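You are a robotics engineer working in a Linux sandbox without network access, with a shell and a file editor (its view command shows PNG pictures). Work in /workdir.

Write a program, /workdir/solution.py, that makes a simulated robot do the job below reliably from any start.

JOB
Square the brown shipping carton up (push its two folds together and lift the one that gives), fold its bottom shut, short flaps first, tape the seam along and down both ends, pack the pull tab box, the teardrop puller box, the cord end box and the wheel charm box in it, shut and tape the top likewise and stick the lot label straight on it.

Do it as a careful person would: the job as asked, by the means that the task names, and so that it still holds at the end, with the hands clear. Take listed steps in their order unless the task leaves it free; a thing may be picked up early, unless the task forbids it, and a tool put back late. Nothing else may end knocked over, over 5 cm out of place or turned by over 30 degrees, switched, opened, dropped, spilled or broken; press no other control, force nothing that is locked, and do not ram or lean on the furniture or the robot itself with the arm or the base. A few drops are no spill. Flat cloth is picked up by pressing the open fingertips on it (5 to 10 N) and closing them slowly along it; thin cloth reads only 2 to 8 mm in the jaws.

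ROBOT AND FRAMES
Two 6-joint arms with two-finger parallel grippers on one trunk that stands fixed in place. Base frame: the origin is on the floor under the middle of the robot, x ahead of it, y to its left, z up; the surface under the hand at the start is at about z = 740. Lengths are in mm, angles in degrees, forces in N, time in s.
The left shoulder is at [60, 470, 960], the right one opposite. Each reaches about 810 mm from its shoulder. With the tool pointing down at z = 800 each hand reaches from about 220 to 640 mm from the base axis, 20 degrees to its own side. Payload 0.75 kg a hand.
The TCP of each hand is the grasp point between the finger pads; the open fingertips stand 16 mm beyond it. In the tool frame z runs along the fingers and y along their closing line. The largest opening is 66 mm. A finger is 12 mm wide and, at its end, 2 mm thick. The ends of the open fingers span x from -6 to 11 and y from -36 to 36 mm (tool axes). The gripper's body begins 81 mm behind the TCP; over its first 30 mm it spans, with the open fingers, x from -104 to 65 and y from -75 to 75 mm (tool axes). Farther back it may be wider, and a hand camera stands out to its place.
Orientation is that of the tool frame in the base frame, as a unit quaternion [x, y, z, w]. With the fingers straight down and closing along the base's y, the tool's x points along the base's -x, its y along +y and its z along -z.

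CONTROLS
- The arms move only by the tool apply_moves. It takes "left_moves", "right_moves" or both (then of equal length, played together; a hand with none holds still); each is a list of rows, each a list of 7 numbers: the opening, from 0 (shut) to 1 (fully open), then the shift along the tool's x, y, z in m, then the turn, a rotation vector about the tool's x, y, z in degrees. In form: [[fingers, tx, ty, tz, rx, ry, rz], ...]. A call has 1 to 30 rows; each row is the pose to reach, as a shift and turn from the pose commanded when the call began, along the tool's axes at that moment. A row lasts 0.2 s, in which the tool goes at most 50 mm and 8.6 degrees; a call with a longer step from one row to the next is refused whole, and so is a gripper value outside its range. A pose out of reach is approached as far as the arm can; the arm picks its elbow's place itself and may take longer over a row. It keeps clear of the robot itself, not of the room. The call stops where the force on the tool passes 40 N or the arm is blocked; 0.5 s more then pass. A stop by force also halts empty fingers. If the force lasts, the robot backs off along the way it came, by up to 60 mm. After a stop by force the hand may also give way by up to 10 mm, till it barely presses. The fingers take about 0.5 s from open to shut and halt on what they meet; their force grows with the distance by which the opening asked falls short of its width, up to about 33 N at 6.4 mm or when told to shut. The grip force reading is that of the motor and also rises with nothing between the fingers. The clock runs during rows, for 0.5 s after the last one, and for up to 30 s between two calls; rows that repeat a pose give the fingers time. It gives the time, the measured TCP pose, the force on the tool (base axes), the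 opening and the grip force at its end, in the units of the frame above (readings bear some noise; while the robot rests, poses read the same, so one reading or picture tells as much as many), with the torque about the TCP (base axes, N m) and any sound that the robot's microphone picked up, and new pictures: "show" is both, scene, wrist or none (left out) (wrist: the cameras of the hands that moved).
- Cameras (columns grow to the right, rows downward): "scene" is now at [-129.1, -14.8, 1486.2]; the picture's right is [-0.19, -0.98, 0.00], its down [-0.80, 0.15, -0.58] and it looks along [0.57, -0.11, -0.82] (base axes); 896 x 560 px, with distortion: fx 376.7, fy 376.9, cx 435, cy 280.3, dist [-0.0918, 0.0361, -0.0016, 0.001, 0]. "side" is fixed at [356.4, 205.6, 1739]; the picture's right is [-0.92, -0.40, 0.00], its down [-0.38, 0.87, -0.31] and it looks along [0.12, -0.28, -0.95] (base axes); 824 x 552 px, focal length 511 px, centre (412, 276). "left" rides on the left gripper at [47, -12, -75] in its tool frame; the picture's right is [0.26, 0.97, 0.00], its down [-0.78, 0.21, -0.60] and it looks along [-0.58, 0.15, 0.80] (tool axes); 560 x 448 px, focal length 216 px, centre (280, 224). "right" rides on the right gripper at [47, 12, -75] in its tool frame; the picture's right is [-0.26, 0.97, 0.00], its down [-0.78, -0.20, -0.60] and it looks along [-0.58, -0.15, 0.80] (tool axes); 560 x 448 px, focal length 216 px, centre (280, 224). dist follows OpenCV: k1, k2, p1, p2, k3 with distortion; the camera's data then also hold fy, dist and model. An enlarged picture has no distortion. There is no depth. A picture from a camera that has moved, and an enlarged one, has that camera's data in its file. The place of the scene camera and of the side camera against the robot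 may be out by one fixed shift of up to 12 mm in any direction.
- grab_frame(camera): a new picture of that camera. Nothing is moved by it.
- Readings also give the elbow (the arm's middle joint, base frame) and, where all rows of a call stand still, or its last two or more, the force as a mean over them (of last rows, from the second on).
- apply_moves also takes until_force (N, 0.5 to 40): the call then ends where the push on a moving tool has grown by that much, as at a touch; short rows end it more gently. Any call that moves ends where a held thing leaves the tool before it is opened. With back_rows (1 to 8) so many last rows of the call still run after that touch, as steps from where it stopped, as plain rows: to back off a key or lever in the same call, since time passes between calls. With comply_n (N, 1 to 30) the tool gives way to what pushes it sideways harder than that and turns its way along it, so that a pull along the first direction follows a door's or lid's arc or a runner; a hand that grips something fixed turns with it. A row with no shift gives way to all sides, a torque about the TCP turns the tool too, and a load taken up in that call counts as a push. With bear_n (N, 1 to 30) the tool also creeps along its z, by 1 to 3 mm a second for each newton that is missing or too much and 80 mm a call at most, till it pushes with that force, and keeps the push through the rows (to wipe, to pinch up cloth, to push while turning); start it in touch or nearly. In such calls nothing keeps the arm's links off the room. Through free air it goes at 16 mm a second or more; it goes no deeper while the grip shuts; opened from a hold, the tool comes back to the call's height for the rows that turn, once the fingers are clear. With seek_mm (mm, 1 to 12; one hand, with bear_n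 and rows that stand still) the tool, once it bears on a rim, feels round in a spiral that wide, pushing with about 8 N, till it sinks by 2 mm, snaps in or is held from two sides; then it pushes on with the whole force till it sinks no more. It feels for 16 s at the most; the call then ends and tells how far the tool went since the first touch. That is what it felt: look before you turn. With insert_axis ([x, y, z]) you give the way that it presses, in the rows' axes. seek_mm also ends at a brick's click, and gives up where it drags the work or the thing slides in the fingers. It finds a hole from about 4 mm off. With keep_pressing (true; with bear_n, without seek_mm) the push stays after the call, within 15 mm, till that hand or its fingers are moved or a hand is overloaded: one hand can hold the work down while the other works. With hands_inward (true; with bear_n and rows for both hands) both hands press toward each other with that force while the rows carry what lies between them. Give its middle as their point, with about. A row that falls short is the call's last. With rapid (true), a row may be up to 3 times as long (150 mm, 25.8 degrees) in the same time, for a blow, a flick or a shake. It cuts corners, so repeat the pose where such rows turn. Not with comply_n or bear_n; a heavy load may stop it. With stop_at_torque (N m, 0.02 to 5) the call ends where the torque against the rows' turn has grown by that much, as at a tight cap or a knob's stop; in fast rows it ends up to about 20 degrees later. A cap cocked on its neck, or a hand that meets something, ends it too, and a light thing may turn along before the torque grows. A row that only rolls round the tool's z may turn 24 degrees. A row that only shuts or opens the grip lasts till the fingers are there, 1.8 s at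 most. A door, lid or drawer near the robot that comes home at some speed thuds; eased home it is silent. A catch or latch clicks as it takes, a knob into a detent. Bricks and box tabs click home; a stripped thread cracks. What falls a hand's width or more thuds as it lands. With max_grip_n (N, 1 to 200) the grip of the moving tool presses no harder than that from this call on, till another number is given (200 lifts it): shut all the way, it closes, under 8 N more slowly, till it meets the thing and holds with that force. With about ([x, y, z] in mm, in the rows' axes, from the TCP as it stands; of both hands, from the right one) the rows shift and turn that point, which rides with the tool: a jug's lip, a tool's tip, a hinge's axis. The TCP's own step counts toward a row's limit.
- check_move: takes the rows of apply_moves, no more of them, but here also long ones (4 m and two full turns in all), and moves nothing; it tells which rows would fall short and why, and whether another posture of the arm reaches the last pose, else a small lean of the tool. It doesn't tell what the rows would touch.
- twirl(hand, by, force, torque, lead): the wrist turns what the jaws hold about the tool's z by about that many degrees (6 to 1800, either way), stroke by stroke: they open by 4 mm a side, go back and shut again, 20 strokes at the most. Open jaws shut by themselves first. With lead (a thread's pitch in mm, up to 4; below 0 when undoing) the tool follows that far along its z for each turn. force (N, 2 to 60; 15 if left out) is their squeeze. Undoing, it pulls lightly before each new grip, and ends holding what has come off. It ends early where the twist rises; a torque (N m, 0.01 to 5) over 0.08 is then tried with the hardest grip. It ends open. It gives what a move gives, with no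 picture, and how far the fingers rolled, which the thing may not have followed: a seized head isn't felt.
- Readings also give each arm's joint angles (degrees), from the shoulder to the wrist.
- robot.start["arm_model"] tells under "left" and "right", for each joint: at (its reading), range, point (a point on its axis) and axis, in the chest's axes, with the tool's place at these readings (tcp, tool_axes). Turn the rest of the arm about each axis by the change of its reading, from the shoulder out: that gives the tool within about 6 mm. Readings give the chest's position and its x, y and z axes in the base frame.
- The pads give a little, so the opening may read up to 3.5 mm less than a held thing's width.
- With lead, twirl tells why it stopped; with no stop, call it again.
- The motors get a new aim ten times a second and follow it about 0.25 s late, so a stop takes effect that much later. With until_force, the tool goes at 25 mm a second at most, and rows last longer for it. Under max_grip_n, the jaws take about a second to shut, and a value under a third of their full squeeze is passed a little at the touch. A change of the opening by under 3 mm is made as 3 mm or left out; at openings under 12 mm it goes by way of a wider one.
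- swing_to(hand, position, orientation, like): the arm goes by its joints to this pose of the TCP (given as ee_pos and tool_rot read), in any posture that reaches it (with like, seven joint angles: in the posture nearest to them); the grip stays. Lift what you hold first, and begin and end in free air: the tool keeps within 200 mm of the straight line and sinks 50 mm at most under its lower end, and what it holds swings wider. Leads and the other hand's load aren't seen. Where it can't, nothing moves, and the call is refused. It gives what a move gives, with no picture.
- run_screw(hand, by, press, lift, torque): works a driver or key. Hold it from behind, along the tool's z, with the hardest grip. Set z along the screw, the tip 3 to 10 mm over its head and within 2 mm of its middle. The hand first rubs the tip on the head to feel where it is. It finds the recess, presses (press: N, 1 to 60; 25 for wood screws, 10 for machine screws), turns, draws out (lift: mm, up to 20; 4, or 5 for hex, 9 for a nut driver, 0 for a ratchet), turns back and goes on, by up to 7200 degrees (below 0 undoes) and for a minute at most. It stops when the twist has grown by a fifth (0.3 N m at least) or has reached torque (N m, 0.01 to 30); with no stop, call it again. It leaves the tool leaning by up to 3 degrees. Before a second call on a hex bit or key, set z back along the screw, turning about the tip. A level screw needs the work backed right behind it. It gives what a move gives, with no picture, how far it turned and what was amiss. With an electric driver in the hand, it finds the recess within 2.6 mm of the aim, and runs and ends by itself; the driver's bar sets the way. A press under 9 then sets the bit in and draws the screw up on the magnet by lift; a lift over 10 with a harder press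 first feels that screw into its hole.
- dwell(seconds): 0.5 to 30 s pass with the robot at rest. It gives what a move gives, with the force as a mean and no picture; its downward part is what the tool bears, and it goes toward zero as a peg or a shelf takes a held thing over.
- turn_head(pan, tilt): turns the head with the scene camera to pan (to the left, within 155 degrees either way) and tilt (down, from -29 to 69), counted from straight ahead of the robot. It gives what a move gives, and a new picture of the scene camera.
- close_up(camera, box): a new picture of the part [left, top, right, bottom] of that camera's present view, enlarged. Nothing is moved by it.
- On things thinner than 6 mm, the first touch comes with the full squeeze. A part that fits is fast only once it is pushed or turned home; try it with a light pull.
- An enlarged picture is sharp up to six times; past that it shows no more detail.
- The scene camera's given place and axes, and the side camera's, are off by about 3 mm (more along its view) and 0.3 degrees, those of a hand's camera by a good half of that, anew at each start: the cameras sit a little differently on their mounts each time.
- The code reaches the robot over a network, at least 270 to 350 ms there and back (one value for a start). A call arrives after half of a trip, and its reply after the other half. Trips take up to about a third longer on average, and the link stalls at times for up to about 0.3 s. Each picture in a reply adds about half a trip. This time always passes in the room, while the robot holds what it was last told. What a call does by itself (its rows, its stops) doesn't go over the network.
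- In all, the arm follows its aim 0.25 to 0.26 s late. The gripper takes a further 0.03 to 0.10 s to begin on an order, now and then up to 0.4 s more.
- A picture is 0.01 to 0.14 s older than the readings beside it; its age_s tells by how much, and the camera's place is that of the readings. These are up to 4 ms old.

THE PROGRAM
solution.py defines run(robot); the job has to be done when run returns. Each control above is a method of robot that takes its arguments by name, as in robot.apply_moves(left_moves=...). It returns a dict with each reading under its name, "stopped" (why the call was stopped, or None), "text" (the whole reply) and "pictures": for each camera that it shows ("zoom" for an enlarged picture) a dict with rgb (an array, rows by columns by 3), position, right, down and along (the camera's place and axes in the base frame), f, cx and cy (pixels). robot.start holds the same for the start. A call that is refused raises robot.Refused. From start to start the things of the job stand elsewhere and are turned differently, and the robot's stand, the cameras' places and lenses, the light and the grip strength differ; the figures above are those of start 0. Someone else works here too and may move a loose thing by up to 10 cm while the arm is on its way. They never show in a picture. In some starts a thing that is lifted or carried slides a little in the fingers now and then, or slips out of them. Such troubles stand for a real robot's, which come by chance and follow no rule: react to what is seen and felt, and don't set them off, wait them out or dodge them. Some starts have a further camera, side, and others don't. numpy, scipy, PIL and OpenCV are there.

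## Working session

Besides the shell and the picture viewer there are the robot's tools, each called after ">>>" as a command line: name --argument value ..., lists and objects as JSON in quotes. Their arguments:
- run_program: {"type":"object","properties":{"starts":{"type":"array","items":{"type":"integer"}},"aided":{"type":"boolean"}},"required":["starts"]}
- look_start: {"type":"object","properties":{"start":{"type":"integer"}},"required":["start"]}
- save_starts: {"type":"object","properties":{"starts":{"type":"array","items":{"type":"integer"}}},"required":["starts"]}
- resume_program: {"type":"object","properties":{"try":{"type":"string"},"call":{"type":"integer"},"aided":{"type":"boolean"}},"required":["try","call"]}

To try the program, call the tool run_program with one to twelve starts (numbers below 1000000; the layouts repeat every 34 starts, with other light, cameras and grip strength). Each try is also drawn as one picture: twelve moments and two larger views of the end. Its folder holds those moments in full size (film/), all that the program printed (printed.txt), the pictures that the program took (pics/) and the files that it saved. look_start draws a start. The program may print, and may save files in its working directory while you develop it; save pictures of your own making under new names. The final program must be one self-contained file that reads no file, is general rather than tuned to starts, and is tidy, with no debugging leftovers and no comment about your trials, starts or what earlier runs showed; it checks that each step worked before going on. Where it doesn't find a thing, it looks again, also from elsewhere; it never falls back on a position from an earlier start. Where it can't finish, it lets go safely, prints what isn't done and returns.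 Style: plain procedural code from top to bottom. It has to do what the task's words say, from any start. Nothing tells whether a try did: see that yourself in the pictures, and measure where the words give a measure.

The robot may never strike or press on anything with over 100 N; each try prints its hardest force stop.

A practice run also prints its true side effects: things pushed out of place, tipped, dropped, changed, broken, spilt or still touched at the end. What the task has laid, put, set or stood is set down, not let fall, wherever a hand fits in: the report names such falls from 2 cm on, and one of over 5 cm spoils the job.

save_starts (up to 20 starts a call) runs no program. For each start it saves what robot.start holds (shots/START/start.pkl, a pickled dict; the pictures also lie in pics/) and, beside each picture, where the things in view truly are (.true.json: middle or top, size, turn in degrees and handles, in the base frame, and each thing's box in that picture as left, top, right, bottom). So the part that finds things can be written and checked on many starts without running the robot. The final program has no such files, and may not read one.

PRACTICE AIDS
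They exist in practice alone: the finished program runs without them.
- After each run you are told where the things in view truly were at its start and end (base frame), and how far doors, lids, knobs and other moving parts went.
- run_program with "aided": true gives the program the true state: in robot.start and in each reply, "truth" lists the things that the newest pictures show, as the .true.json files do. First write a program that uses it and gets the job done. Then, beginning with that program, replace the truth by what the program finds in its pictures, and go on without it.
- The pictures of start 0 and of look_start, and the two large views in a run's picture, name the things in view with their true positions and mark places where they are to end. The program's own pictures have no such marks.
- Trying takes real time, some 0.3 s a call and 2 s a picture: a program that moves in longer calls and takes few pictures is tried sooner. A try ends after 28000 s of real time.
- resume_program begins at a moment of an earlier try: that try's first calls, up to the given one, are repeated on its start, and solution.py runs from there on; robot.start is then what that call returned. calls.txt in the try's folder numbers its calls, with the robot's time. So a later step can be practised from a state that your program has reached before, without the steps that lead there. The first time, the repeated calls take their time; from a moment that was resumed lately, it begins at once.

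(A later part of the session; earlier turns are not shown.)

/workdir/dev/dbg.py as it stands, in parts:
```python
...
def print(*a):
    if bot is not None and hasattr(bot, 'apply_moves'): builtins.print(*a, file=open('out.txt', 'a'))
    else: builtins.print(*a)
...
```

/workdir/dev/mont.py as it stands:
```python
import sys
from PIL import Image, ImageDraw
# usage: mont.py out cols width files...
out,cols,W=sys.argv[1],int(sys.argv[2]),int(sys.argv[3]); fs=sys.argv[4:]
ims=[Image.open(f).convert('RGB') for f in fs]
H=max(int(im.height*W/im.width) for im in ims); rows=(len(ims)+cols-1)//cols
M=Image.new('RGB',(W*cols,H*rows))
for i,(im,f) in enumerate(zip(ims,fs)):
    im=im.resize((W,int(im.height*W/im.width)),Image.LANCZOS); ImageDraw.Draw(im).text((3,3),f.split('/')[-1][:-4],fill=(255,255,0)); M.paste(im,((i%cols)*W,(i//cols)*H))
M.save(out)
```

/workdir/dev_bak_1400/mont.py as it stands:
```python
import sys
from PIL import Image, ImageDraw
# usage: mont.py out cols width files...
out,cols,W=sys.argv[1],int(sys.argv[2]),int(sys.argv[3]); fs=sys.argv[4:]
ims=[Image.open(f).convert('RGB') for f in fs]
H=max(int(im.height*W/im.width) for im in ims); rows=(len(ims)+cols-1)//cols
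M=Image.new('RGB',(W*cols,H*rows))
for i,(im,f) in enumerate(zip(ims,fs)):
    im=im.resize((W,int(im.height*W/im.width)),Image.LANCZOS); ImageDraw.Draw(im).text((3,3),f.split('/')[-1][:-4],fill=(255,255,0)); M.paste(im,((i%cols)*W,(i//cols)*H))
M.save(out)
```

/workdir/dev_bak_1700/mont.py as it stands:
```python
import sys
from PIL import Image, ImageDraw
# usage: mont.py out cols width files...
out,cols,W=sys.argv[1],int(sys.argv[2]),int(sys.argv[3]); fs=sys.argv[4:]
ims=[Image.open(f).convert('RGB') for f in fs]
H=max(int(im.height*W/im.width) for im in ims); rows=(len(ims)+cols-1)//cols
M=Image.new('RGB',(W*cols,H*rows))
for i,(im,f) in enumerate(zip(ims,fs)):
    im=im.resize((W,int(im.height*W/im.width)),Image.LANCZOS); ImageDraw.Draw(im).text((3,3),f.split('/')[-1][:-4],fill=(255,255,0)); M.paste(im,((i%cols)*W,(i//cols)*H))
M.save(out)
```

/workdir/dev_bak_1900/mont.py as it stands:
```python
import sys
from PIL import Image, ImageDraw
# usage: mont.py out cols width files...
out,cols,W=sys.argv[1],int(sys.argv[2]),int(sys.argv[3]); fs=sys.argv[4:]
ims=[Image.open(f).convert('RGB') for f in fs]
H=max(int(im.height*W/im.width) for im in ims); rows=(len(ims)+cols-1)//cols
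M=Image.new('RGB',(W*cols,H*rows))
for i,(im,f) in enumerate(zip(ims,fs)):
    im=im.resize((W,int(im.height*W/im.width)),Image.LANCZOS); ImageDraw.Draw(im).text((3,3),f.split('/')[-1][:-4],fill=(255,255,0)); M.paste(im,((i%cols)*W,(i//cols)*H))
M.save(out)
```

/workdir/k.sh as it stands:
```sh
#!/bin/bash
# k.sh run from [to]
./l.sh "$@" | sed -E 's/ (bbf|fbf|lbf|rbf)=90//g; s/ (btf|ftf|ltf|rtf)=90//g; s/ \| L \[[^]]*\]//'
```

View /workdir/runs/099_start57/film.png

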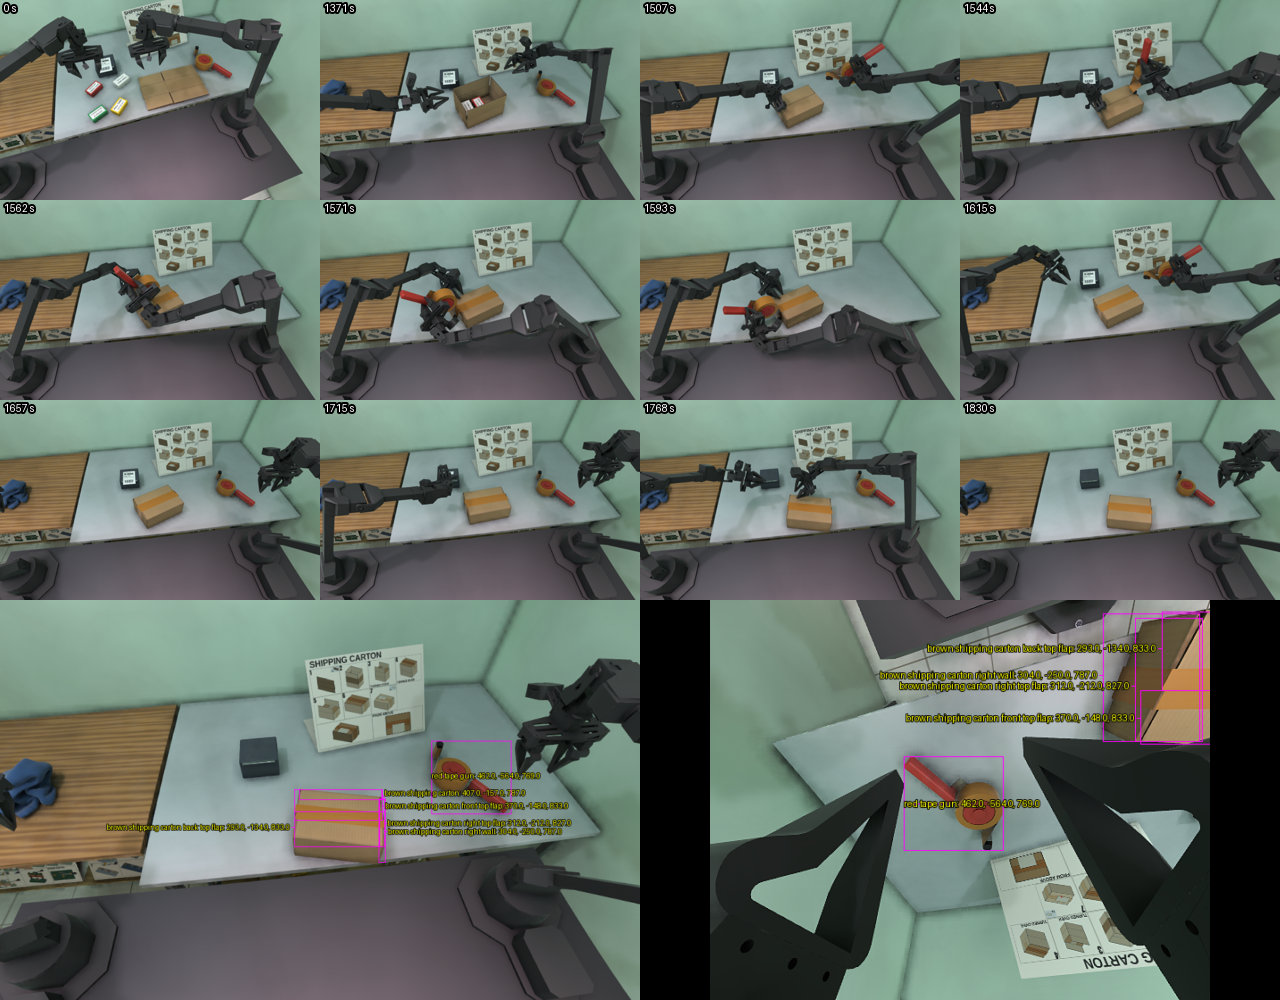

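```bash
cd /workdir && awk '$1>=1652 && $1<=1772' runs/099_start57/log.txt | cut -c1-260; grep -n -A3 "^\[1742\]" runs/099_start57/out.txt | cut -c1-200; ls runs/099_start57/ | grep -i hang
```

```text
1664 label_carton:1612 shift_carton:1484 take_carton:1450 l [322 62 970] e[1.4 -0.8 1.5] r[0 0 -0] F[-5 7 3] w65.7 q[46 8 133 143 46 -137] | r [445 -242 970] e[0.2 0.7 1.6] r[0 -0 0] F[-3 -1 2] w65.7 q[5 35 86 69 102 -106]
1666 label_carton:1612 shift_carton:1484 take_carton:1451 l [335 28 821] e[1.3 0.3 1.1] r[-0 -0 -0] F[-4 5 6] w65.7 q[48 40 124 154 65 -152] | r [431 -209 821] e[-0.7 1 1.6] r[0 -0 0] F[-10 -3 5] w65.7 q[9 53 88 70 92 -122]
1668 label_carton:1612 shift_carton:1484 take_carton:1453 l [340 16 821] e[4 1.5 0.1] r[0 0 1] F[-10 15 4] w65.6 q[49 40 121 155 62 -152] | r [426 -197 821] e[-0.1 -0.9 2.4] r[0 -1 -0] F[6 -8 -7] w65.9 q[10 52 89 72 91 -123]
1671 label_carton:1612 shift_carton:1485 l [366 -20 829] e[3.3 1.6 -3.4] r[0 2 1] F[-9 15 4] w65.9 q[43 45 103 126 58 -133] | r [390 -249 829] e[1.3 1.2 -1.2] r[-0 1 -1] F[9 -8 -14] w65.9 q[2 42 115 79 83 -135]
1672 label_carton:1612 shift_carton:1486 leave_carton:1459 l [366 -20 817] e[7.1 1.4 4.4] r[-1 0 1] F[-12 21 11] w65.0 q[42 47 103 127 60 -135] | r [390 -249 817] e[4.5 1.3 7.5] r[1 2 -2] F[-9 -9 15] w65.9 q[2 43 114 80 84 -135]
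1675 label_carton:1612 shift_carton:1486 leave_carton:1461 l [365 -6 823] e[-1.3 -0.1 -1 ] r[-0 0 0] F[7 -8 -10] w65.7 q[42 45 106 125 61 -136] | r [391 -263 823] e[-2 -0.1 0.9] r[0 0 0] F[1 1 -7] w65.7 q[-0 42 114 76 84 -136]
1677 label_carton:1612 shift_carton:1486 leave_carton:1462 l [361 29 980] e[1.5 1.1 1.3] r[-0 -0 0] F[6 -5 -6] w65.7 q[38 19 113 111 54 -114] | r [395 -298 980] e[-1.4 -0.8 1.5] r[0 0 0] F[-0 1 -6] w65.7 q[-6 18 114 71 94 -114]
1679 label_carton:1613 rest:819 r [395 -298 1000] e[-1 -0.9 1.9] r[-0 -0 -0] F[1 -0 -7] w65.7 q[-6 15 114 72 95 -111]
1684 label_carton:1613 rest:820 r [240 -520 1040] e[-0.1 0.4 0.3] r[0 0 0] F[5 -3 4] w65.7 q[-16 -33 121 0 92 -16]
1686 label_carton:1614 take_label:1532 hover:876 l [360 38 982] e[1.4 1.5 2 ] r[0 -0 0] F[5 -4 -6] w65.7 q[38 18 113 110 53 -114]
1696 label_carton:1614 take_label:1532 hover:877 l [472 63 885] e[-0.9 -0.2 0.5] r[-0 0 -0] F[-1 -2 4] w39.7 q[61 38 91 -88 53 -148]
1698 label_carton:1614 take_label:1533 l [508 64 825] e[0.4 -0.7 1.6] r[-0 0 -0] F[-6 10 5] w39.7 q[57 48 85 -93 50 -143]
1699 label_carton:1614 take_label:1534 settle:315 l [508 64 825] e[-0.5 -0.1 -0.9] r[0 -0 0] F[2 -2 4] w39.7 q[57 48 85 -94 50 -143]
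1700 label_carton:1614 take_label:1534 settle:315 l [508 64 825] e[-1.7 -0.3 -2.3] r[0 0 -1] F[6 -11 -9] w39.7 q[57 48 85 -94 50 -143]
1702 label_carton:1614 take_label:1534 settle:315 l [508 64 825] e[-0.3 0.6 0.9] r[-0 -0 0] F[0 -2 -7] w39.7 q[57 48 85 -93 50 -143]
1704 label_carton:1614 take_label:1536 l [548 64 815] e[1.2 0.9 0.5] r[0 0 0] F[-8 10 6] w39.7 q[53 53 77 -93 47 -147]
1705 label_carton:1614 take_label:1537 settle:315 l [548 64 815] e[1.5 2.3 -1.6] r[0 0 1] F[-0 2 3] w39.7 q[53 53 77 -93 47 -147]
1706 label_carton:1614 take_label:1537 settle:315 l [548 64 815] e[-0.4 -0.3 -1.5] r[0 -0 -0] F[9 -13 -10] w39.7 q[53 53 77 -94 47 -146]
1707 label_carton:1614 take_label:1537 settle:315 l [548 64 815] e[0.2 -1.7 1.4] r[-0 0 -0] F[2 -1 -8] w39.7 q[53 53 77 -93 47 -147]
1709 label_carton:1614 take_label:1538 l [548 64 815] e[2.5 -2.5 12.8] r[-1 -1 -0] F[-0 -0 -1] w0.0 q[53 52 77 -93 47 -147]
1715 label_carton:1614 take_label:1546 l [498 64 935] e[-0.1 -0.9 -0.4] r[-0 -0 0] F[1 -2 -8] w0.0 q[58 35 86 -83 52 -159]
1729 label_carton:1615 lay_label:1579 l [331 -99 928] e[12.8 6.6 -1.4] r[0 -1 1] F[3 1 3] w0.0 q[55 33 91 104 26 -29] | r [405 -263 946] e[2.2 0.3 1.3] r[0 -0 -0] F[-7 -1 1] w46.7 q[14 6 108 39 65 -99]
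1730 label_carton:1615 lay_label:1580 settle:315 l [331 -99 928] e[-4.1 -2.8 1 ] r[-0 1 -0] F[-7 10 3] w0.0 q[56 33 91 104 27 -27]
1732 label_carton:1615 lay_label:1580 settle:315 l [331 -99 928] e[-9.2 -4.4 0.1] r[-0 0 -1] F[8 -12 -6] w0.0 q[57 33 91 104 27 -27]
1733 label_carton:1615 lay_label:1580 settle:315 l [331 -99 928] e[0.6 0.6 -0.3] r[0 -0 -0] F[8 -11 -6] w0.0 q[56 33 91 104 27 -28]
1737 label_carton:1615 lay_label:1584 l [411 -96 926] e[-0.3 -0.2 0.9] r[-0 0 0] F[-10 10 2] w0.0 q[48 40 77 87 33 -13]
1742 label_carton:1615 lay_label:1586 l [410 -85 848] e[-1.2 0.2 -0 ] r[0 0 -0] F[1 -1 5] w0.0 q[47 47 81 102 35 -32]
1744 label_carton:1615 lay_label:1588 r [419 -179 876] e[0.2 2.1 2.8] r[0 -0 -0] F[-8 -4 1] w46.7 q[25 19 104 43 52 -97]
1748 label_carton:1615 lay_label:1589 dab:1570 r [419 -177 850] e[-0.7 0.6 2.2] r[0 -0 0] F[2 1 -7] w46.7 q[25 22 106 46 49 -101]
1750 label_carton:1615 lay_label:1590 dab:1570 r [416 -151 837] e[-1.2 -0.3 3.8] r[-0 -0 -0] F[-4 0 16] w46.6 q[29 25 104 46 46 -98]
1754 label_carton:1615 lay_label:1592 l [406 -45 856] e[-1.2 0 0.1] r[-0 0 0] F[10 -10 -8] w13.0 q[44 41 91 107 38 -39]
1756 label_carton:1615 lay_label:1593 l [443 72 936] e[1.4 2.2 0.4] r[-0 0 0] F[11 -7 -7] w13.0 q[29 26 101 89 49 -29]
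1757 label_carton:1615 lay_label:1594 r [416 -151 851] e[1.1 0.6 2.6] r[-0 -0 0] F[1 0 -7] w46.7 q[28 24 103 45 48 -97]
1760 label_carton:1623 dab:1570 r [414 -128 850] e[-0.2 0.6 1.8] r[0 -0 -0] F[1 2 -7] w46.7 q[31 25 101 45 47 -94]
1764 label_carton:1623 dab:1570 r [412 -106 850] e[-0.5 0 1 ] r[0 -0 -0] F[1 1 -7] w46.7 q[34 27 98 44 46 -91]
1767 label_carton:1623 dab:1570 r [410 -84 850] e[-0.2 0.9 2.2] r[0 -0 0] F[2 0 -7] w46.7 q[37 29 95 43 46 -87]
1770 label_carton:1625 label_on_carton:1599 rest:819 l [443 72 1000] e[2.6 1.8 1 ] r[-0 0 1] F[2 -1 -7] w13.0 q[29 19 97 80 49 -15] | r [410 -84 1000] e[-2 0.3 1.1] r[-0 -0 0] F[2 1 -5] w46.7 q[37 18 81 33 65 -69]
364:[1742] laid [ -1.1  37.5 842. ] yaw -0.5 1 [833. 852.] w 0.0
365-[1767] stuck [-25.   35.2 777. ] yaw -16.5 75 [740. 814.] w 13.0
366-[1776] carton59 [ 331.7 -141.6  -11.5    0.5] share 0.54
367-[1776] label [ 363.1 -148.    78.5] None
hanging58.pkl
hanging58.png
```

```bash
cd /workdir && awk '$1>=1425 && $1<=1556' runs/099_start53/log.txt | grep -E "lay_label|dab" | cut -c1-260; grep -hE "hanging|laid|aloft|peeled" runs/099_start*/out.txt
```

```text
1511 label_carton:1615 lay_label:1579 l [332 -127 928] e[1.3 -0.3 -0.3] r[0 0 -0] F[3 -2 4] w0.0 q[57 38 82 96 26 -19] | r [402 -293 946] e[2.8 0.6 0.2] r[-0 -0 -0] F[-7 -2 1] w46.8 q[9 5 110 38 66 -101]
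1512 label_carton:1615 lay_label:1580 settle:315 l [332 -127 928] e[-0.2 3 -0.6] r[-0 0 0] F[10 -14 -6] w0.0 q[57 37 83 98 26 -21]
1514 label_carton:1615 lay_label:1580 settle:315 l [332 -127 928] e[-0.6 0.1 0.1] r[0 0 0] F[-8 11 3] w0.0 q[58 37 82 96 26 -19]
1518 label_carton:1615 lay_label:1584 l [412 -126 926] e[0.8 -0.7 -1 ] r[-0 0 -0] F[-11 12 3] w0.0 q[51 46 66 81 31 -5]
1519 label_carton:1615 lay_label:1585 settle:315 l [412 -126 926] e[1.3 -0.9 -0.3] r[-0 0 -0] F[7 -6 -6] w0.0 q[51 46 66 81 31 -5]
1520 label_carton:1615 lay_label:1585 settle:315 l [412 -126 926] e[0.1 -0.9 0.6] r[0 -0 0] F[13 -15 -6] w0.0 q[51 46 67 81 30 -5]
1522 label_carton:1615 lay_label:1585 settle:315 l [412 -126 926] e[-3 1.1 -5.5] r[0 -0 0] F[4 -6 1] w0.0 q[51 46 68 83 30 -8]
1527 label_carton:1615 lay_label:1586 l [411 -115 848] e[-1.6 -1.3 3.1] r[-0 -0 -0] F[2 -3 3] w0.0 q[50 52 71 98 31 -26]
1529 label_carton:1615 lay_label:1588 r [418 -210 876] e[-2 -0.2 -0.8] r[-0 -0 0] F[-10 -5 2] w46.8 q[21 17 108 44 53 -100]
1533 label_carton:1615 lay_label:1589 dab:1570 r [418 -208 850] e[0.8 0.5 -1.4] r[-0 -0 0] F[3 2 -7] w46.8 q[21 21 108 46 50 -103]
1536 label_carton:1615 lay_label:1590 dab:1570 r [416 -182 837] e[2.6 -0.2 3.1] r[-0 -1 0] F[-3 -1 16] w46.2 q[25 23 107 46 47 -101]
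1539 label_carton:1615 lay_label:1592 l [408 -75 856] e[-0.8 1 0.1] r[-0 -0 0] F[11 -14 -9] w13.0 q[48 46 83 105 34 -35]
1541 label_carton:1615 lay_label:1593 l [448 41 936] e[-1.3 1.1 -1.1] r[-0 0 0] F[11 -8 -6] w13.0 q[34 30 96 91 45 -28]
1542 label_carton:1615 lay_label:1594 r [416 -182 851] e[2.3 -0.4 -0.9] r[-0 -0 0] F[-1 0 -8] w46.8 q[25 22 106 45 49 -99]
1546 label_carton:1623 dab:1570 r [414 -159 850] e[1 -0 -1.3] r[-0 -0 -0] F[1 1 -8] w46.8 q[28 23 104 45 47 -97]
1549 label_carton:1623 dab:1570 r [413 -136 850] e[0.4 0.7 0.3] r[-0 0 -0] F[-0 1 -8] w46.8 q[31 25 101 45 47 -93]
1553 label_carton:1623 dab:1570 r [411 -114 850] e[0.6 0.8 -1.2] r[-0 0 0] F[2 2 -8] w46.8 q[33 26 98 44 46 -90]
[1369] peeled [117.8 271.9 903. ] yaw 68.9 38 [870. 936.] w 0.1
[1387] aloft [ -6.6 -39.8 898. ] yaw 0.1 38 [865. 930.] w 0.1
[1387] hanging45 [ 5.1  5.2 -0.5 13.2  4.1] share 0.77
[1398] laid [ -4.8  33.8 843. ] yaw 0.1 0 [834. 851.] w 0.1
[1394] peeled [169.2 242.2 908. ] yaw 80.6 38 [876. 941.] w 0.3
[1409] aloft [  2.6 -47.7 900. ] yaw -0.4 38 [867. 932.] w 0.3
[1409] hanging45 [-9.4  3.6 -1.4 10.7  3.1] share 0.62
[1420] laid [ -9.3  29.3 843. ] yaw 1.6 1 [835. 851.] w 0.3
[1497] peeled [191.  172.5 907. ] yaw 86.9 38 [875. 939.] w 0.0
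[1514] aloft [ -0.  -43.7 899. ] yaw -0.0 38 [867. 932.] w 0.0
[1514] hanging47 [-2.7  3.1 -1.5 11.8  3.6] share 0.66
[1527] laid [ -5.4  32.1 844. ] yaw 1.0 1 [835. 853.] w 0.0
[1566] peeled [107.5 255.4 907. ] yaw 67.0 37 [875. 939.] w 0.0
[1581] aloft [ -9.9 -47.9 898. ] yaw -1.8 38 [865. 930.] w 0.0
[1581] hanging46 [ 4.7 -2.8 -1.8 13.4  3.8] share 0.98
[1594] laid [ -8.2  35.1 844. ] yaw 0.2 1 [835. 853.] w 0.0
[1715] peeled [184.  180.1 906. ] yaw 85.4 37 [874. 938.] w 0.0
[1733] aloft [ -3.5 -41.1 897. ] yaw -0.5 38 [864. 930.] w 0.0
[1733] hanging58 [21.9 -2.1 -1.2  4.  -1. ] share 0.26
[1742] laid [ -1.1  37.5 842. ] yaw -0.5 1 [833. 852.] w 0.0
[1338] peeled [201.7 249.7 903. ] yaw 60.9 38 [871. 935.] w 0.0
[1354] aloft [ -4.4 -51.8 894. ] yaw -0.2 37 [862. 927.] w 0.0
[1354] hanging46 [ 5.  -6.3  0.4 13.7  4. ] share 0.99
[1364] laid [ -2.7  32.5 843. ] yaw -0.2 0 [835. 851.] w 0.0
[1556] peeled [183.1 184.7 906. ] yaw 77.7 38 [874. 939.] w 0.0
[1571] aloft [ -5.9 -45.4 898. ] yaw -0.2 38 [865. 930.] w 0.0
[1571] hanging47 [ 2.7 -1.1 -0.2 13.6  4.1] share 0.68
[1582] laid [ -6.6  34.  844. ] yaw -0.2 3 [835. 854.] w 0.0
[1354] peeled [116.5 271.6 906. ] yaw 68.8 37 [874. 937.] w 0.3
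[1370] aloft [-14.1 -44.1 897. ] yaw -0.1 38 [865. 929.] w 0.3
[1370] hanging45 [11.7  2.7 -0.2 13.1  3.8] share 0.98
[1379] laid [ -5.1  32.3 844. ] yaw -0.1 4 [835. 854.] w 0.3
[1425] peeled [192.5 241.5 907. ] yaw 65.8 38 [875. 939.] w 0.0
[1444] aloft [  1.7 -51.4 898. ] yaw 0.8 38 [866. 931.] w 0.0
[1444] hanging45 [-2.3 -1.7 -0.3 11.8  3.9] share 0.71
[1456] laid [ -4.4  27.8 844. ] yaw 0.8 1 [835. 853.] w 0.0
[1457] peeled [101.5 255.8 907. ] yaw 51.7 38 [874. 939.] w 0.0
[1473] aloft [  2.7 -39.5 901. ] yaw -0.1 38 [869. 933.] w 0.0
[1473] hanging49 [-7.6  3.6 -1.9 10.   2.9] share 0.64
[1482] laid [ -6.3  39.5 844. ] yaw 0.9 1 [835. 853.] w 0.0
[1553] peeled [212.7 306.1 906. ] yaw 69.4 38 [874. 938.] w 0.2
[1572] aloft [ -4.6 -47.2 903. ] yaw 0.4 37 [871. 935.] w 0.2
[1572] hanging48 [ 2.4  2.8  0.2 12.3  4.2] share 0.83
[1583] laid [ -4.8  29.7 844. ] yaw -0.6 2 [834. 853.] w 0.2
```

```bash
cd /workdir && grep -n -B2 -A12 "^\[1709\]" runs/099_start57/out.txt | cut -c1-200; ls runs/099_start57/film runs/099_start57/pics | tail -40; python3 dev/mont.py v/a.png 3 500 runs/099_start57/carton5[5-9].png runs/099_start57/hanging58.png
```

```text
357-down      t=1672 d [  0.2   7.9 787.2] yaw 0.0 tilt 0 btf=90 ftf=90 lbf=90 ltf=90 lw=88 rbf=90 rtf=93 rw=88 | L [0.6 7.2 4.4] R [0.8 4.6 7.5] 
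358-[1677] carton56 [ 382.6 -134.6    5.6    1.9] share 0.77
359:[1709] label grip 0.0
360-[1715] peeled [184.  180.1 906. ] yaw 85.4 37 [874. 938.] w 0.0
361-[1715] carton57 [ 382.5 -134.5    5.5    2. ] share 0.75
362-[1733] aloft [ -3.5 -41.1 897. ] yaw -0.5 38 [864. 930.] w 0.0
363-[1733] hanging58 [21.9 -2.1 -1.2  4.  -1. ] share 0.26
364-[1742] laid [ -1.1  37.5 842. ] yaw -0.5 1 [833. 852.] w 0.0
365-[1767] stuck [-25.   35.2 777. ] yaw -16.5 75 [740. 814.] w 13.0
366-[1776] carton59 [ 331.7 -141.6  -11.5    0.5] share 0.54
367-[1776] label [ 363.1 -148.    78.5] None
368-Trying again, as the label is not on the carton.
369-[1782] carton60 [ 327.9 -141.5  -14.5    2.5] share 0.90
370-[1782] label [ 358.9 -149.5   75.5] None
371-[1782] search label
963_zoom.json
963_zoom.png
964_zoom.json
964_zoom.png
967_zoom.json
967_zoom.png
972_scene.json
972_scene.png
973_right.json
973_right.png
974_scene.json
974_scene.png
976_zoom.json
976_zoom.png
977_scene.json
977_scene.png
978_right.json
978_right.png
979_scene.json
979_scene.png
980_zoom.json
980_zoom.png
981_scene.json
981_scene.png
983_zoom.json
983_zoom.png
984_scene.json
984_scene.png
985_right.json
985_right.png
986_scene.json
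986_scene.png
990_scene.json
990_scene.png
991_scene.json
991_scene.png
997_scene.json
997_scene.png
998_scene.json
998_scene.png
```

View /workdir/v/a.png

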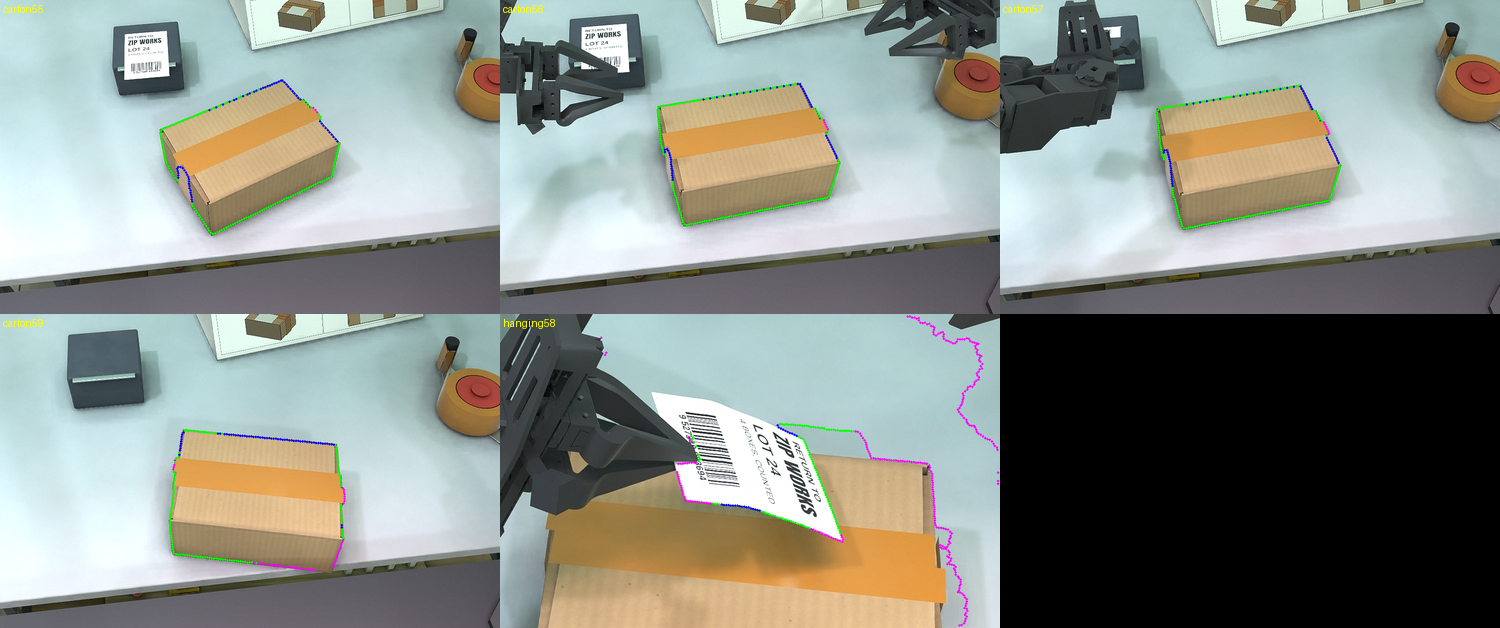

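```bash
cd /workdir && CUT=190 ./k.sh 099_start57 gunb flip | grep -v "carton[0-9]" | head -90; cat dev/win2.py; grep -h calibrated runs/099_start5[57]/out.txt
```

```text
[763] -- gunb
[780] gun true roller [-184.9 -33.1 -31.4] rot [0.6 -10.3 0.1] seen [-179.1 -32.2 -26.9]
[786] gun18 [-0. 0.3 -2.1 -1.2 -9.8 0.2] share 0.76
[786] gun true roller [-182.3 -37.1 -24.9] rot [0.3 -9.8 -0.3] seen [-179.1 -32.7 -27.7]
[794] gun20 [-0.4 0.4 -2.1 -1. -9.8 0.1] share 0.66
[794] gun true roller [-178.1 -32.4 -22. ] rot [-0.5 -10.1 -0.9] seen [-179.6 -32.2 -27.9]
gun t=802 d [0.1 1.4] yaw -0.2 R [1.8 0.1 1.4] roller [-135.4 9.3 856.3] a 92
[806] wall-46 F 5.0 w 22.1 pry 0.0
 >> heard: rip
[807] wall-46 F 5.2 w 22.5 pry -2.0
[809] wall-46 F 5.7 w 22.7 pry -4.0
near-46 t=809 d [-0.6 1.2] yaw -0.5 R [-1.1 -0.2 0.5] roller [-125.7 9.8 861.5] a 88
 >> heard: rip
[812] wall-30 F 4.9 w 23.1 pry -4.0
near-30 t=812 d [-0.3 1.3] yaw -0.6 R [3.7 -1.8 0.1] roller [-126.3 9.4 876.8] a 88
 >> heard: rip
[814] wall-14 F 4.9 w 23.1 pry -4.0
near-14 t=814 d [-0.4 1.4] yaw -0.5 R [4.1 -2.1 -1.8] roller [-127.5 10.2 890.4] a 87
[817] wall-2 F 4.8 w 23.1 pry -4.0
near-2 t=817 d [-0.4 1.5] yaw -0.5 R [4.6 -0.8 2.4] roller [-120.7 13.4 912. ] a 89
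[821] gun21 [-3.5 0.3 -2.1 -0.5 -7.6 -0.6] share 0.69
[821] gun true roller [-183.7 -31.9 -15.8] rot [2.2 -7.6 -1. ] seen [-183.9 -30.1 -21.3]
over t=824 d [0.2 1.2 862. ] yaw -0.3 R [0.6 0.4 0.3] roller [-98.2 3.5 933.1] a 90
edge t=827 d [0.1 0.7] yaw -0.6 R [-0.5 -1.2 -0.7] roller [-92.8 8.6 919.9] a 89
 >> heard: rip, rip
half t=838 d [-0. 1.1] yaw -0.5 R [2. -0.2 -0.4] roller [3.5 8.4 920.8] a 90
 >> heard: rip, rip
s60 t=841 d [0.3 1.2] yaw -0.3 R [-4.9 -0.4 -0. ] roller [56.7 4.8 919.7] a 61
 >> heard: rip
s92 t=844 d [0.3 1.5] yaw -0.5 R [-5.1 -3.3 -1.5] roller [86.6 1.9 920.4] a 44
 >> heard: rip
s112 t=846 d [0.3 1.8] yaw -0.4 R [-1.9 -3.5 -2. ] roller [107.8 -1.5 919.8] a 42
s124 t=848 d [0.3 1.8] yaw -0.4 R [12.5 -12.3 -25. ] roller [138.2 -7.6 893.4] a 48
s136 t=850 d [0.3 1.8] yaw -0.4 R [12. -9.8 -23.3] roller [148.1 -4.3 896.8] a 47
 >> the left forearm leant on something, up to 5 N
 >> the left forearm leant on something, up to 6 N
beyond t=857 d [0.4 3.4] yaw -0.4 btf=2 R [1.3 -0.6 -4.2] roller [150.3 11.8 879.3] a 41
[861] wall-11 F 3.8 w 22.6 pry 0.0
[863] wall-11 F 4.4 w 23.6 pry 5.0
[865] wall-11 F 4.8 w 24.3 pry 8.1
[866] wall-11 F 5.0 w 24.8 pry 10.1
[868] wall-11 F 5.4 w 25.2 pry 12.1
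far-11 t=868 d [1.9 3.9] yaw -0.3 tilt 1 btf=2 R [-0.4 1.2 -9.6] roller [126.7 16.9 878.2] a 39
[870] wall-30 F 5.1 w 25.4 pry 12.1
far-30 t=870 d [1.6 4.3] yaw -0.0 tilt 1 btf=2 R [-2.1 0.4 -1.1] roller [126.7 14.1 866.9] a 38
[873] wall-52 F 5.1 w 25.4 pry 12.1
far-52 t=873 d [1.5 4.3] yaw -0.0 tilt 1 btf=2 R [-2.4 0.3 0. ] roller [126.8 16.5 845.1] a 37
Trying again, as the tape did not stick on an end wall.
 >> heard: snap
[885] gun22 [-7.5 0.6 -2.8 -1.2 -2.9 0.6] share 0.68
[885] gun true roller [-193.8 -39.1 -3.1] rot [0.8 -2.9 0.7] seen [-188.2 -33.4 -6.3]
shut t=937 d [-0.2 2.5] yaw -0.7 R [1.7 -1. -2.3] 
[937] gapes 95.2 100.0
[958] gun true roller [-186.6 -33.4 -24.1] rot [0.5 -8.3 0.2] seen [-179.1 -32.2 -26.9]
[964] gun26 [-1.3 0.4 -1.5 -1. -9. 0.3] share 0.73
[964] gun true roller [-183.4 -38.1 -21.1] rot [0.1 -8.7 -0.1] seen [-180.7 -32.9 -24.7]
[972] gun28 [-1.2 0.5 -1.7 -0.9 -9. 0.1] share 0.71
[972] gun true roller [-178.9 -33.9 -16.8] rot [-0.2 -8.6 -0.3] seen [-180.7 -32.1 -24.8]
gun t=977 d [-0.3 3.2] yaw -0.4 R [0.4 0.3 -0.4] roller [-135.4 2.5 854.8] a 91
[981] wall-46 F 4.8 w 22.3 pry 0.0
[983] wall-46 F 4.9 w 22.6 pry -2.0
[984] wall-46 F 5.2 w 23.1 pry -4.0
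[986] wall-46 F 5.7 w 23.2 pry -6.0
near-46 t=986 d [-1.3 3.2] yaw -0.7 R [-1.5 1.2 -0.5] roller [-126.2 8.2 860.3] a 87
 >> heard: rip
[988] wall-30 F 5.0 w 23.7 pry -6.0
near-30 t=988 d [-1.3 3.2] yaw -0.7 R [3.1 -0.9 -3.3] roller [-126.2 8.2 872.3] a 87
[991] wall-14 F 5.0 w 23.7 pry -6.0
near-14 t=991 d [-1.3 3.2] yaw -0.7 R [3.3 -0.3 -3.8] roller [-125.8 6.5 888.5] a 88
 >> heard: rip
[994] wall-2 F 5.0 w 23.7 pry -6.0
near-2 t=994 d [-1.3 3.2] yaw -0.7 R [3.4 0.1 -1.5] roller [-126.1 8.1 901.8] a 88
[998] gun29 [-5. 0.4 -1.8 -0.5 -8. -0.7] share 0.76
[998] gun true roller [-185.2 -33.5 -14.7] rot [0.2 -7.8 -0.6] seen [-185.3 -29.7 -22.1]
over t=1002 d [-1.3 3.2] yaw -0.7 R [0.5 2.2 -0.1] roller [-97.9 8. 932.9] a 89
 >> heard: rip
edge t=1004 d [-1.3 3.2] yaw -0.7 R [-0.2 2.1 -0.8] roller [-91.3 7.6 920.7] a 89
 >> heard: rip, rip
half t=1015 d [-1.9 3.2] yaw -0.8 R [2.7 -0.2 -0.4] roller [6.8 -0.7 920.9] a 90
 >> heard: rip
s60 t=1018 d [-1.7 3.7] yaw -0.5 R [-4.9 -1.8 -0.1] roller [56.6 1.3 920.9] a 61
 >> heard: rip
s92 t=1021 d [-1.8 3.6] yaw -0.7 R [-3.9 -3.5 -2.1] roller [88.5 0.8 920.6] a 44
 >> heard: rip
s112 t=1023 d [-1.8 3.6] yaw -0.7 R [-1.9 -4.5 -2.6] roller [109.8 -3.4 920.1] a 42
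s124 t=1025 d [-1.8 3.6] yaw -0.7 R [11.5 -11.8 -24.9] roller [138.5 -11.5 894.8] a 48
s136 t=1027 d [-1.8 3.7] yaw -0.7 R [10.9 -8.8 -23.3] roller [150.4 -9. 895.4] a 48
beyond t=1032 d [-2. 4.1] yaw -0.6 btf=2 R [-0.6 -0.8 0.4] roller [141. -1.3 894.8] a 36
 >> heard: rip
[1036] wall-11 F 4.2 w 22.2 pry 0.0
import sys,pickle,numpy as np
lams=[float(a) for a in sys.argv[1:]]
exec(open('/workdir/dev/win.py').read().split("if __name__")[0])
def test(pose,top,lam):
    d=D2(st); d.on=False; d.Q={h:[] for h in HANDS}
    for h in HANDS: restart(h)
    carton.clear(); stand_at(vec(pose)); carton.update(top=top,bent={}); gun['slip']=vec(0,0,0,0,4-lam,0)
    G['see_gun_in_hand']=lambda:0
    rest(*HANDS); arm['right'].update(contact=MIDDLE,holds='tape gun'); seen['tape gun']=vec(450,-535,0)
    go('right',via('right',*gun_raised(seen['tape gun'],1,60)[:2])); go('right',gun_aloft()); G['hold_shut']()
    d.on=True; G['tape_seam']()
    L,R=vec(d.Q['left']),vec(d.Q['right'])
    return L[:,8].min(),R[:,8].min(),R[:,8].max(),np.abs(R[:,9]).max(),np.abs(R[:,11]).max(),R[:,10].min()
from multiprocessing import Pool
def row(a):
    lam,top,yaw,y=a
    return f'{lam:.0f} {top} {yaw} {y} '+' | '.join(f"{x}: "+' '.join(f'{v:3.0f}' for v in test((x,y,yaw),top,lam)) for x in (355,378,400))
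with Pool(8) as P:
    for r in P.map(row,[(lam,top,yaw,y) for lam in lams for top in (836,) for yaw in (7,14,21,28) for y in (-115,-90,-65)]): print(r)
[59] calibrated [ 434.1 -230.8  -28.1    3.    -3.5   -4.7    0.     0.1    0.1    0.4    0.6    0.6    0.2   -0.3   -0.     0.4    0.4   -0.8   -0.3   -0.3   -0.5    1.2    5.4   -0.1   -0.1   -1.9    0.4   -0.
[60] calibrated [ 380.5 -215.2   -0.6   -0.2   -1.5    4.    -0.    -0.1   -0.1    3.8    0.7   -1.6    0.3    0.1   -0.     0.5    0.2   -0.2   -1.2   -0.3   -1.    -2.5    1.1   -1.9   -1.5    0.1    0.9   -0.
```

```bash
cd /workdir && for d in runs/099_start*; do echo $d $(grep -h "site" $d/out.txt | cut -c1-90); grep -E "tape_seam|tape_wall|put_gun_down|take_gun" $d/log.txt | python3 -c "
import sys,re
best={}
for l in sys.stdin:
    m=re.search(r'r \[[^]]*\] e.*q\[([^]]*)\]',l)
    if not m: continue
    q=[float(x) for x in m.group(1).split()]; k=l.split()[2]
    if abs(q[3])>150: best[k]=max(best.get(k,0),abs(q[3]))
print('   ',best)"; done
```

```text
runs/099_start50 [70] site [ 490. -155. -6.8] [ 464.4 -140.4 0.3] 279 442
    {'tape_seam:1337': 161.0, 'tape_seam:1340': 166.0, 'tape_seam:1341': 165.0, 'tape_seam:1343': 161.0, 'tape_seam:1344': 164.0, 'put_gun_down:1292': 161.0, 'tape_seam:1346': 155.0, 'tape_seam:1350': 153.0, 'tape_seam:1352': 151.0}
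runs/099_start51 [108] site [ 470. -120. -2.2] [ 367.7 -103.8 14.8] 243 493
    {'tape_seam:1340': 167.0, 'tape_seam:1341': 166.0, 'tape_seam:1344': 165.0, 'tape_seam:1337': 163.0, 'tape_seam:1343': 163.0, 'tape_seam:1346': 154.0, 'tape_seam:1350': 151.0, 'put_gun_down:1292': 162.0}
runs/099_start53 [69] site [ 455. -225. -27.] [ 457.1 -211.3 -15.9] 237 391
    {'tape_seam:1337': 161.0, 'tape_seam:1340': 166.0, 'tape_seam:1341': 166.0, 'tape_seam:1343': 163.0, 'tape_seam:1344': 166.0, 'tape_seam:1346': 157.0, 'put_gun_down:1292': 162.0, 'tape_seam:1350': 153.0}
runs/099_start55 [71] site [ 455. -230. -27.] [ 434.1 -230.8 -28.1] 240 397
    {'tape_seam:1337': 171.0, 'tape_seam:1340': 173.0, 'tape_seam:1341': 162.0, 'tape_seam:1343': 158.0, 'tape_seam:1344': 159.0, 'put_gun_down:1292': 171.0}
runs/099_start56 [104] site [ 485. -160. -15.8] [ 423.3 -125.2 16.9] 282 439
    {'tape_seam:1337': 161.0, 'tape_seam:1340': 170.0, 'tape_seam:1341': 169.0, 'tape_seam:1343': 165.0, 'tape_seam:1344': 166.0, 'tape_seam:1346': 155.0, 'tape_seam:1350': 153.0, 'tape_seam:1352': 151.0, 'put_gun_down:1292': 161.0}
runs/099_start57 [71] site [ 450. -205. -29.2] [ 380.5 -215.2 -0.6] 237 394
    {'tape_seam:1340': 166.0, 'tape_seam:1341': 165.0, 'tape_seam:1343': 162.0, 'tape_seam:1344': 166.0, 'tape_seam:1337': 161.0, 'put_gun_down:1292': 161.0, 'tape_seam:1346': 156.0, 'tape_seam:1350': 154.0, 'tape_seam:1352': 151.0}
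runs/099_start58 [101] site [ 490. -115. -24.8] [479.8 -78.2 -22.8] 240 520
    {'tape_seam:1337': 160.0, 'tape_seam:1340': 165.0, 'tape_seam:1341': 165.0, 'tape_seam:1343': 161.0, 'tape_seam:1344': 164.0, 'put_gun_down:1292': 160.0, 'tape_seam:1346': 153.0, 'tape_seam:1350': 151.0}
runs/099_start59 [68] site [ 470. -190. -13.5] [ 407.7 -192.1 7.6] 237 394
    {'tape_seam:1337': 157.0, 'tape_seam:1340': 162.0, 'tape_seam:1341': 162.0, 'tape_seam:1343': 158.0, 'tape_seam:1344': 161.0, 'put_gun_down:1292': 156.0, 'tape_seam:1346': 151.0}
runs/099_start60 [68] site [ 475. -150. -6.8] [ 465.4 -138.2 -0.1] 285 445
    {'tape_seam:1340': 164.0, 'tape_seam:1341': 164.0, 'tape_seam:1343': 160.0, 'tape_seam:1344': 163.0, 'tape_seam:1337': 160.0, 'tape_seam:1346': 151.0, 'put_gun_down:1292': 160.0}
runs/099_start61 [104] site [ 470. -135. -9.] [ 420.9 -133.4 -5. ] 246 520
    {'tape_seam:1337': 160.0, 'tape_seam:1340': 164.0, 'tape_seam:1341': 164.0, 'tape_seam:1343': 159.0, 'tape_seam:1344': 162.0, 'put_gun_down:1292': 159.0}
runs/099_start62 [69] site [ 465. -210. -24.8] [ 463.5 -115.2 27.2] 282 436
    {'tape_seam:1337': 161.0, 'tape_seam:1340': 165.0, 'tape_seam:1341': 165.0, 'tape_seam:1343': 162.0, 'tape_seam:1344': 164.0, 'put_gun_down:1292': 161.0, 'tape_seam:1346': 154.0, 'tape_seam:1350': 151.0}
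runs/099_start63 [108] site [515. -60. -2.2] [513.4 -33. -1.9] 291 520
    {'tape_seam:1340': 164.0, 'tape_seam:1341': 164.0, 'tape_seam:1343': 159.0, 'tape_seam:1344': 163.0, 'tape_seam:1337': 161.0, 'tape_seam:1346': 151.0, 'put_gun_down:1292': 160.0}
```

```bash
cd /workdir && cat dev/win.py; grep -h "carton[0-9]" runs/099_start55/out.txt | tail -12 | cut -c1-80; grep -hE "calibrated" -A1 runs/099_start55/out.txt; grep -E "tape_seam:13(37|40)" runs/099_start55/log.txt | cut -c1-200; grep -B3 -A6 "out of reach" runs/099_start57/out.txt | cut -c1-220 | head -50
```

```text
import sys,pickle,numpy as np
sys.argv=sys.argv[:1]+['none']
src=open('/workdir/dev/dry.py').read().split("st=pickle.load(open('/workdir/shots/29")[0]
exec(src)
st=pickle.load(open('/workdir/shots/29/start.pkl','rb'))
class D2(Dry):
    def apply_moves(s,**k):
        for h in HANDS:
            if h+'_moves' not in k: continue
            p0,R0=s.cmd[h]; q=s.q[h]
            for r in k[h+'_moves']:
                s.cmd[h]=p0+R0@vec(r[1:4])*1000,R0@rot(r[4:]); s.g[h]=r[0]; q,m=inverse(h,*s.cmd[h],q)
                if s.on: s.Q[h].append(np.r_[arm[h]['q'],q])
            s.q[h]=q
        return s.reply()
def test(pose,top):
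    d=D2(st); d.on=False; d.Q={h:[] for h in HANDS}
    for h in HANDS: restart(h)
    carton.clear(); stand_at(vec(pose)); carton.update(top=top,bent={}); gun['slip']=np.zeros(6)
    rest(*HANDS); arm['right'].update(contact=MIDDLE,holds='tape gun'); seen['tape gun']=vec(450,-535,0)
    go('right',via('right',*gun_raised(seen['tape gun'],1,60)[:2])); go('right',gun_aloft()); G['hold_shut']()
    d.on=True; G['tape_seam']()
    L,R=vec(d.Q['left']),vec(d.Q['right'])
    return L[:,8].min(),R[:,8].min(),np.abs(R[:,9]).max(),np.abs(R[:,11]).max(),R[:,10].max()
if __name__=='__main__':
  for top in (909,836):
    print('top',top)
    for yaw in (5,13,21,29):
        for y in (-130,-100,-70):
            print(yaw,y,' | '.join(f"{x}: "+' '.join(f'{v:.0f}' for v in test((x,y,yaw),top)) for x in (350,378,405)))
[1170] carton35 [383.8 -90.2  23.9   3.2] share 0.65
[1191] carton36 [385.6 -93.1  24.7   0.8] share 0.64
[1194] carton37 [385.9 -93.4  24.8   0.7] share 0.63
[1222] carton39 [385.6 -92.9  24.8   0.9] share 0.65
[1264] carton42 [386.  -93.5  25.    1.2] share 0.75
[1277] carton43 [386.1 -94.1  25.6   1.7] share 0.85
[1292] carton44 [385.7 -92.9  24.9   1. ] share 0.66
[1321] carton46 [385.6 -92.6  24.8   1. ] share 0.65
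[1363] carton49 [386.1 -93.4  25.    1.3] share 0.72
[1377] carton50 [386.  -93.7  25.5   1.6] share 0.85
[1392] carton51 [385.7 -92.7  24.8   1.1] share 0.65
[1419] carton53 [385.4 -92.3  24.8   1.1] share 0.67
[59] calibrated [ 434.1 -230.8  -28.1    3.    -3.5   -4.7    0.     0.1    0.1    0.4    0.6    0.6    0.2   -0.3   -0.     0.4    0.4   -0.8   -0.3   -0.3   -0.5    1.2    5.4   -0.1   -0.1   -1.9    0.4   -0.
   -0.     0.    -0.2   -0.7    0.     2.5   -1.     2.6   -3.4   -2.9   -3.9] [0.5 0.7 0.4 0.7 0.5 0.7 0.4 0.7 0.6 0.6 0.6 0.7 0.6 0.5 0.6]
622 tape_up:1394 tape_seam:1337 r [440 -249 1131] e[1.9 2 -2.2] r[-0 -1 1] F[1 2 -13] w21.8 q[38 -12 133 -153 39 -48]
627 tape_up:1394 tape_seam:1340 r [429 -219 855] e[1.1 1.7 1.5] r[0 -1 0] F[1 1 2] w21.8 q[36 1 142 -163 60 -9]
1230 tape_up:1394 tape_seam:1337 r [458 -249 1058] e[-0.1 2.7 -2.5] r[0 -0 1] F[-0 2 -15] w21.8 q[32 -0 137 -171 52 -30]
1237 tape_up:1394 tape_seam:1340 r [454 -239 823] e[-0.6 0.5 -0.4] r[0 0 -0] F[2 -0 2] w21.8 q[31 7 140 -172 62 -7]
1329 tape_up:1394 tape_seam:1337 r [458 -249 1058] e[-2 0.4 -3.1] r[0 -0 0] F[-0 1 -16] w21.8 q[32 -1 138 -171 53 -30]
1336 tape_up:1394 tape_seam:1340 r [455 -238 823] e[-0.7 0.7 -0.4] r[0 0 -0] F[0 -0 1] w21.8 q[31 8 141 -173 64 -7]
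1427 tape_up:1394 tape_seam:1337 r [458 -248 1058] e[-0.1 0.9 -0.9] r[0 -0 1] F[1 2 -15] w21.8 q[32 -1 137 -171 52 -30]
1433 tape_up:1394 tape_seam:1340 r [459 -243 830] e[-0.3 0.4 -0.3] r[0 0 0] F[4 1 0] w21.8 q[31 5 140 -172 59 -10]
[500] carton03 [ 449.5 -210.1  -27.3   90.6] share 0.46
[500] seat 0.0
[507] held true ([456.0, -198.0, 742.0], -24.0, 0) wall 87.4 goal None L [ 1.1 -0.3 -0.2] R [0.4 0.5 0.4]
   >> left hand out of reach, approached as far as the arm can: row 16 (row 16: the arm would meet the robot's body; short by 7.0 mm and 0.0 degrees)
Trying again, as a pose was out of reach.
   >> left hand out of reach, approached as far as the arm can: row 6 (row 6: the arm would meet the robot's body; short by 8.0 mm and 0.0 degrees)
The hands were held up, as a pose was out of reach.
   >> left hand out of reach, approached as far as the arm can: row 6 (row 6: the arm would meet the robot's body; short by 9.0 mm and 0.0 degrees)
The hands were held up, as a pose was out of reach.
   >> left hand out of reach, approached as far as the arm can: row 6 (row 6: the arm would meet the robot's body; short by 7.0 mm and 0.0 degrees)
The hands were held up, as a pose was out of reach.
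[542] carton04 [ 458.2 -194.9  -24.4   82.2] share 0.59
[552] carton05 [ 463.  -184.   -25.2   79.8] share 0.53
[573] seat -0.1
[577] top true ([460.0, -196.0, 742.0], -23.0, 0) wall 135.0 goal None L [ 2.9 -0.6 -0.6] R [-0.7 -4.2 -1.4]
[584] rest true ([460.0, -196.0, 742.0], -23.0, 0) wall 91.1 goal None L [ 2.7 -0.5 -0.4] R [-0.9  0.9 -0.2]
[584] carton06 [ 463.8 -201.4  -26.    90.5] share 0.46
```

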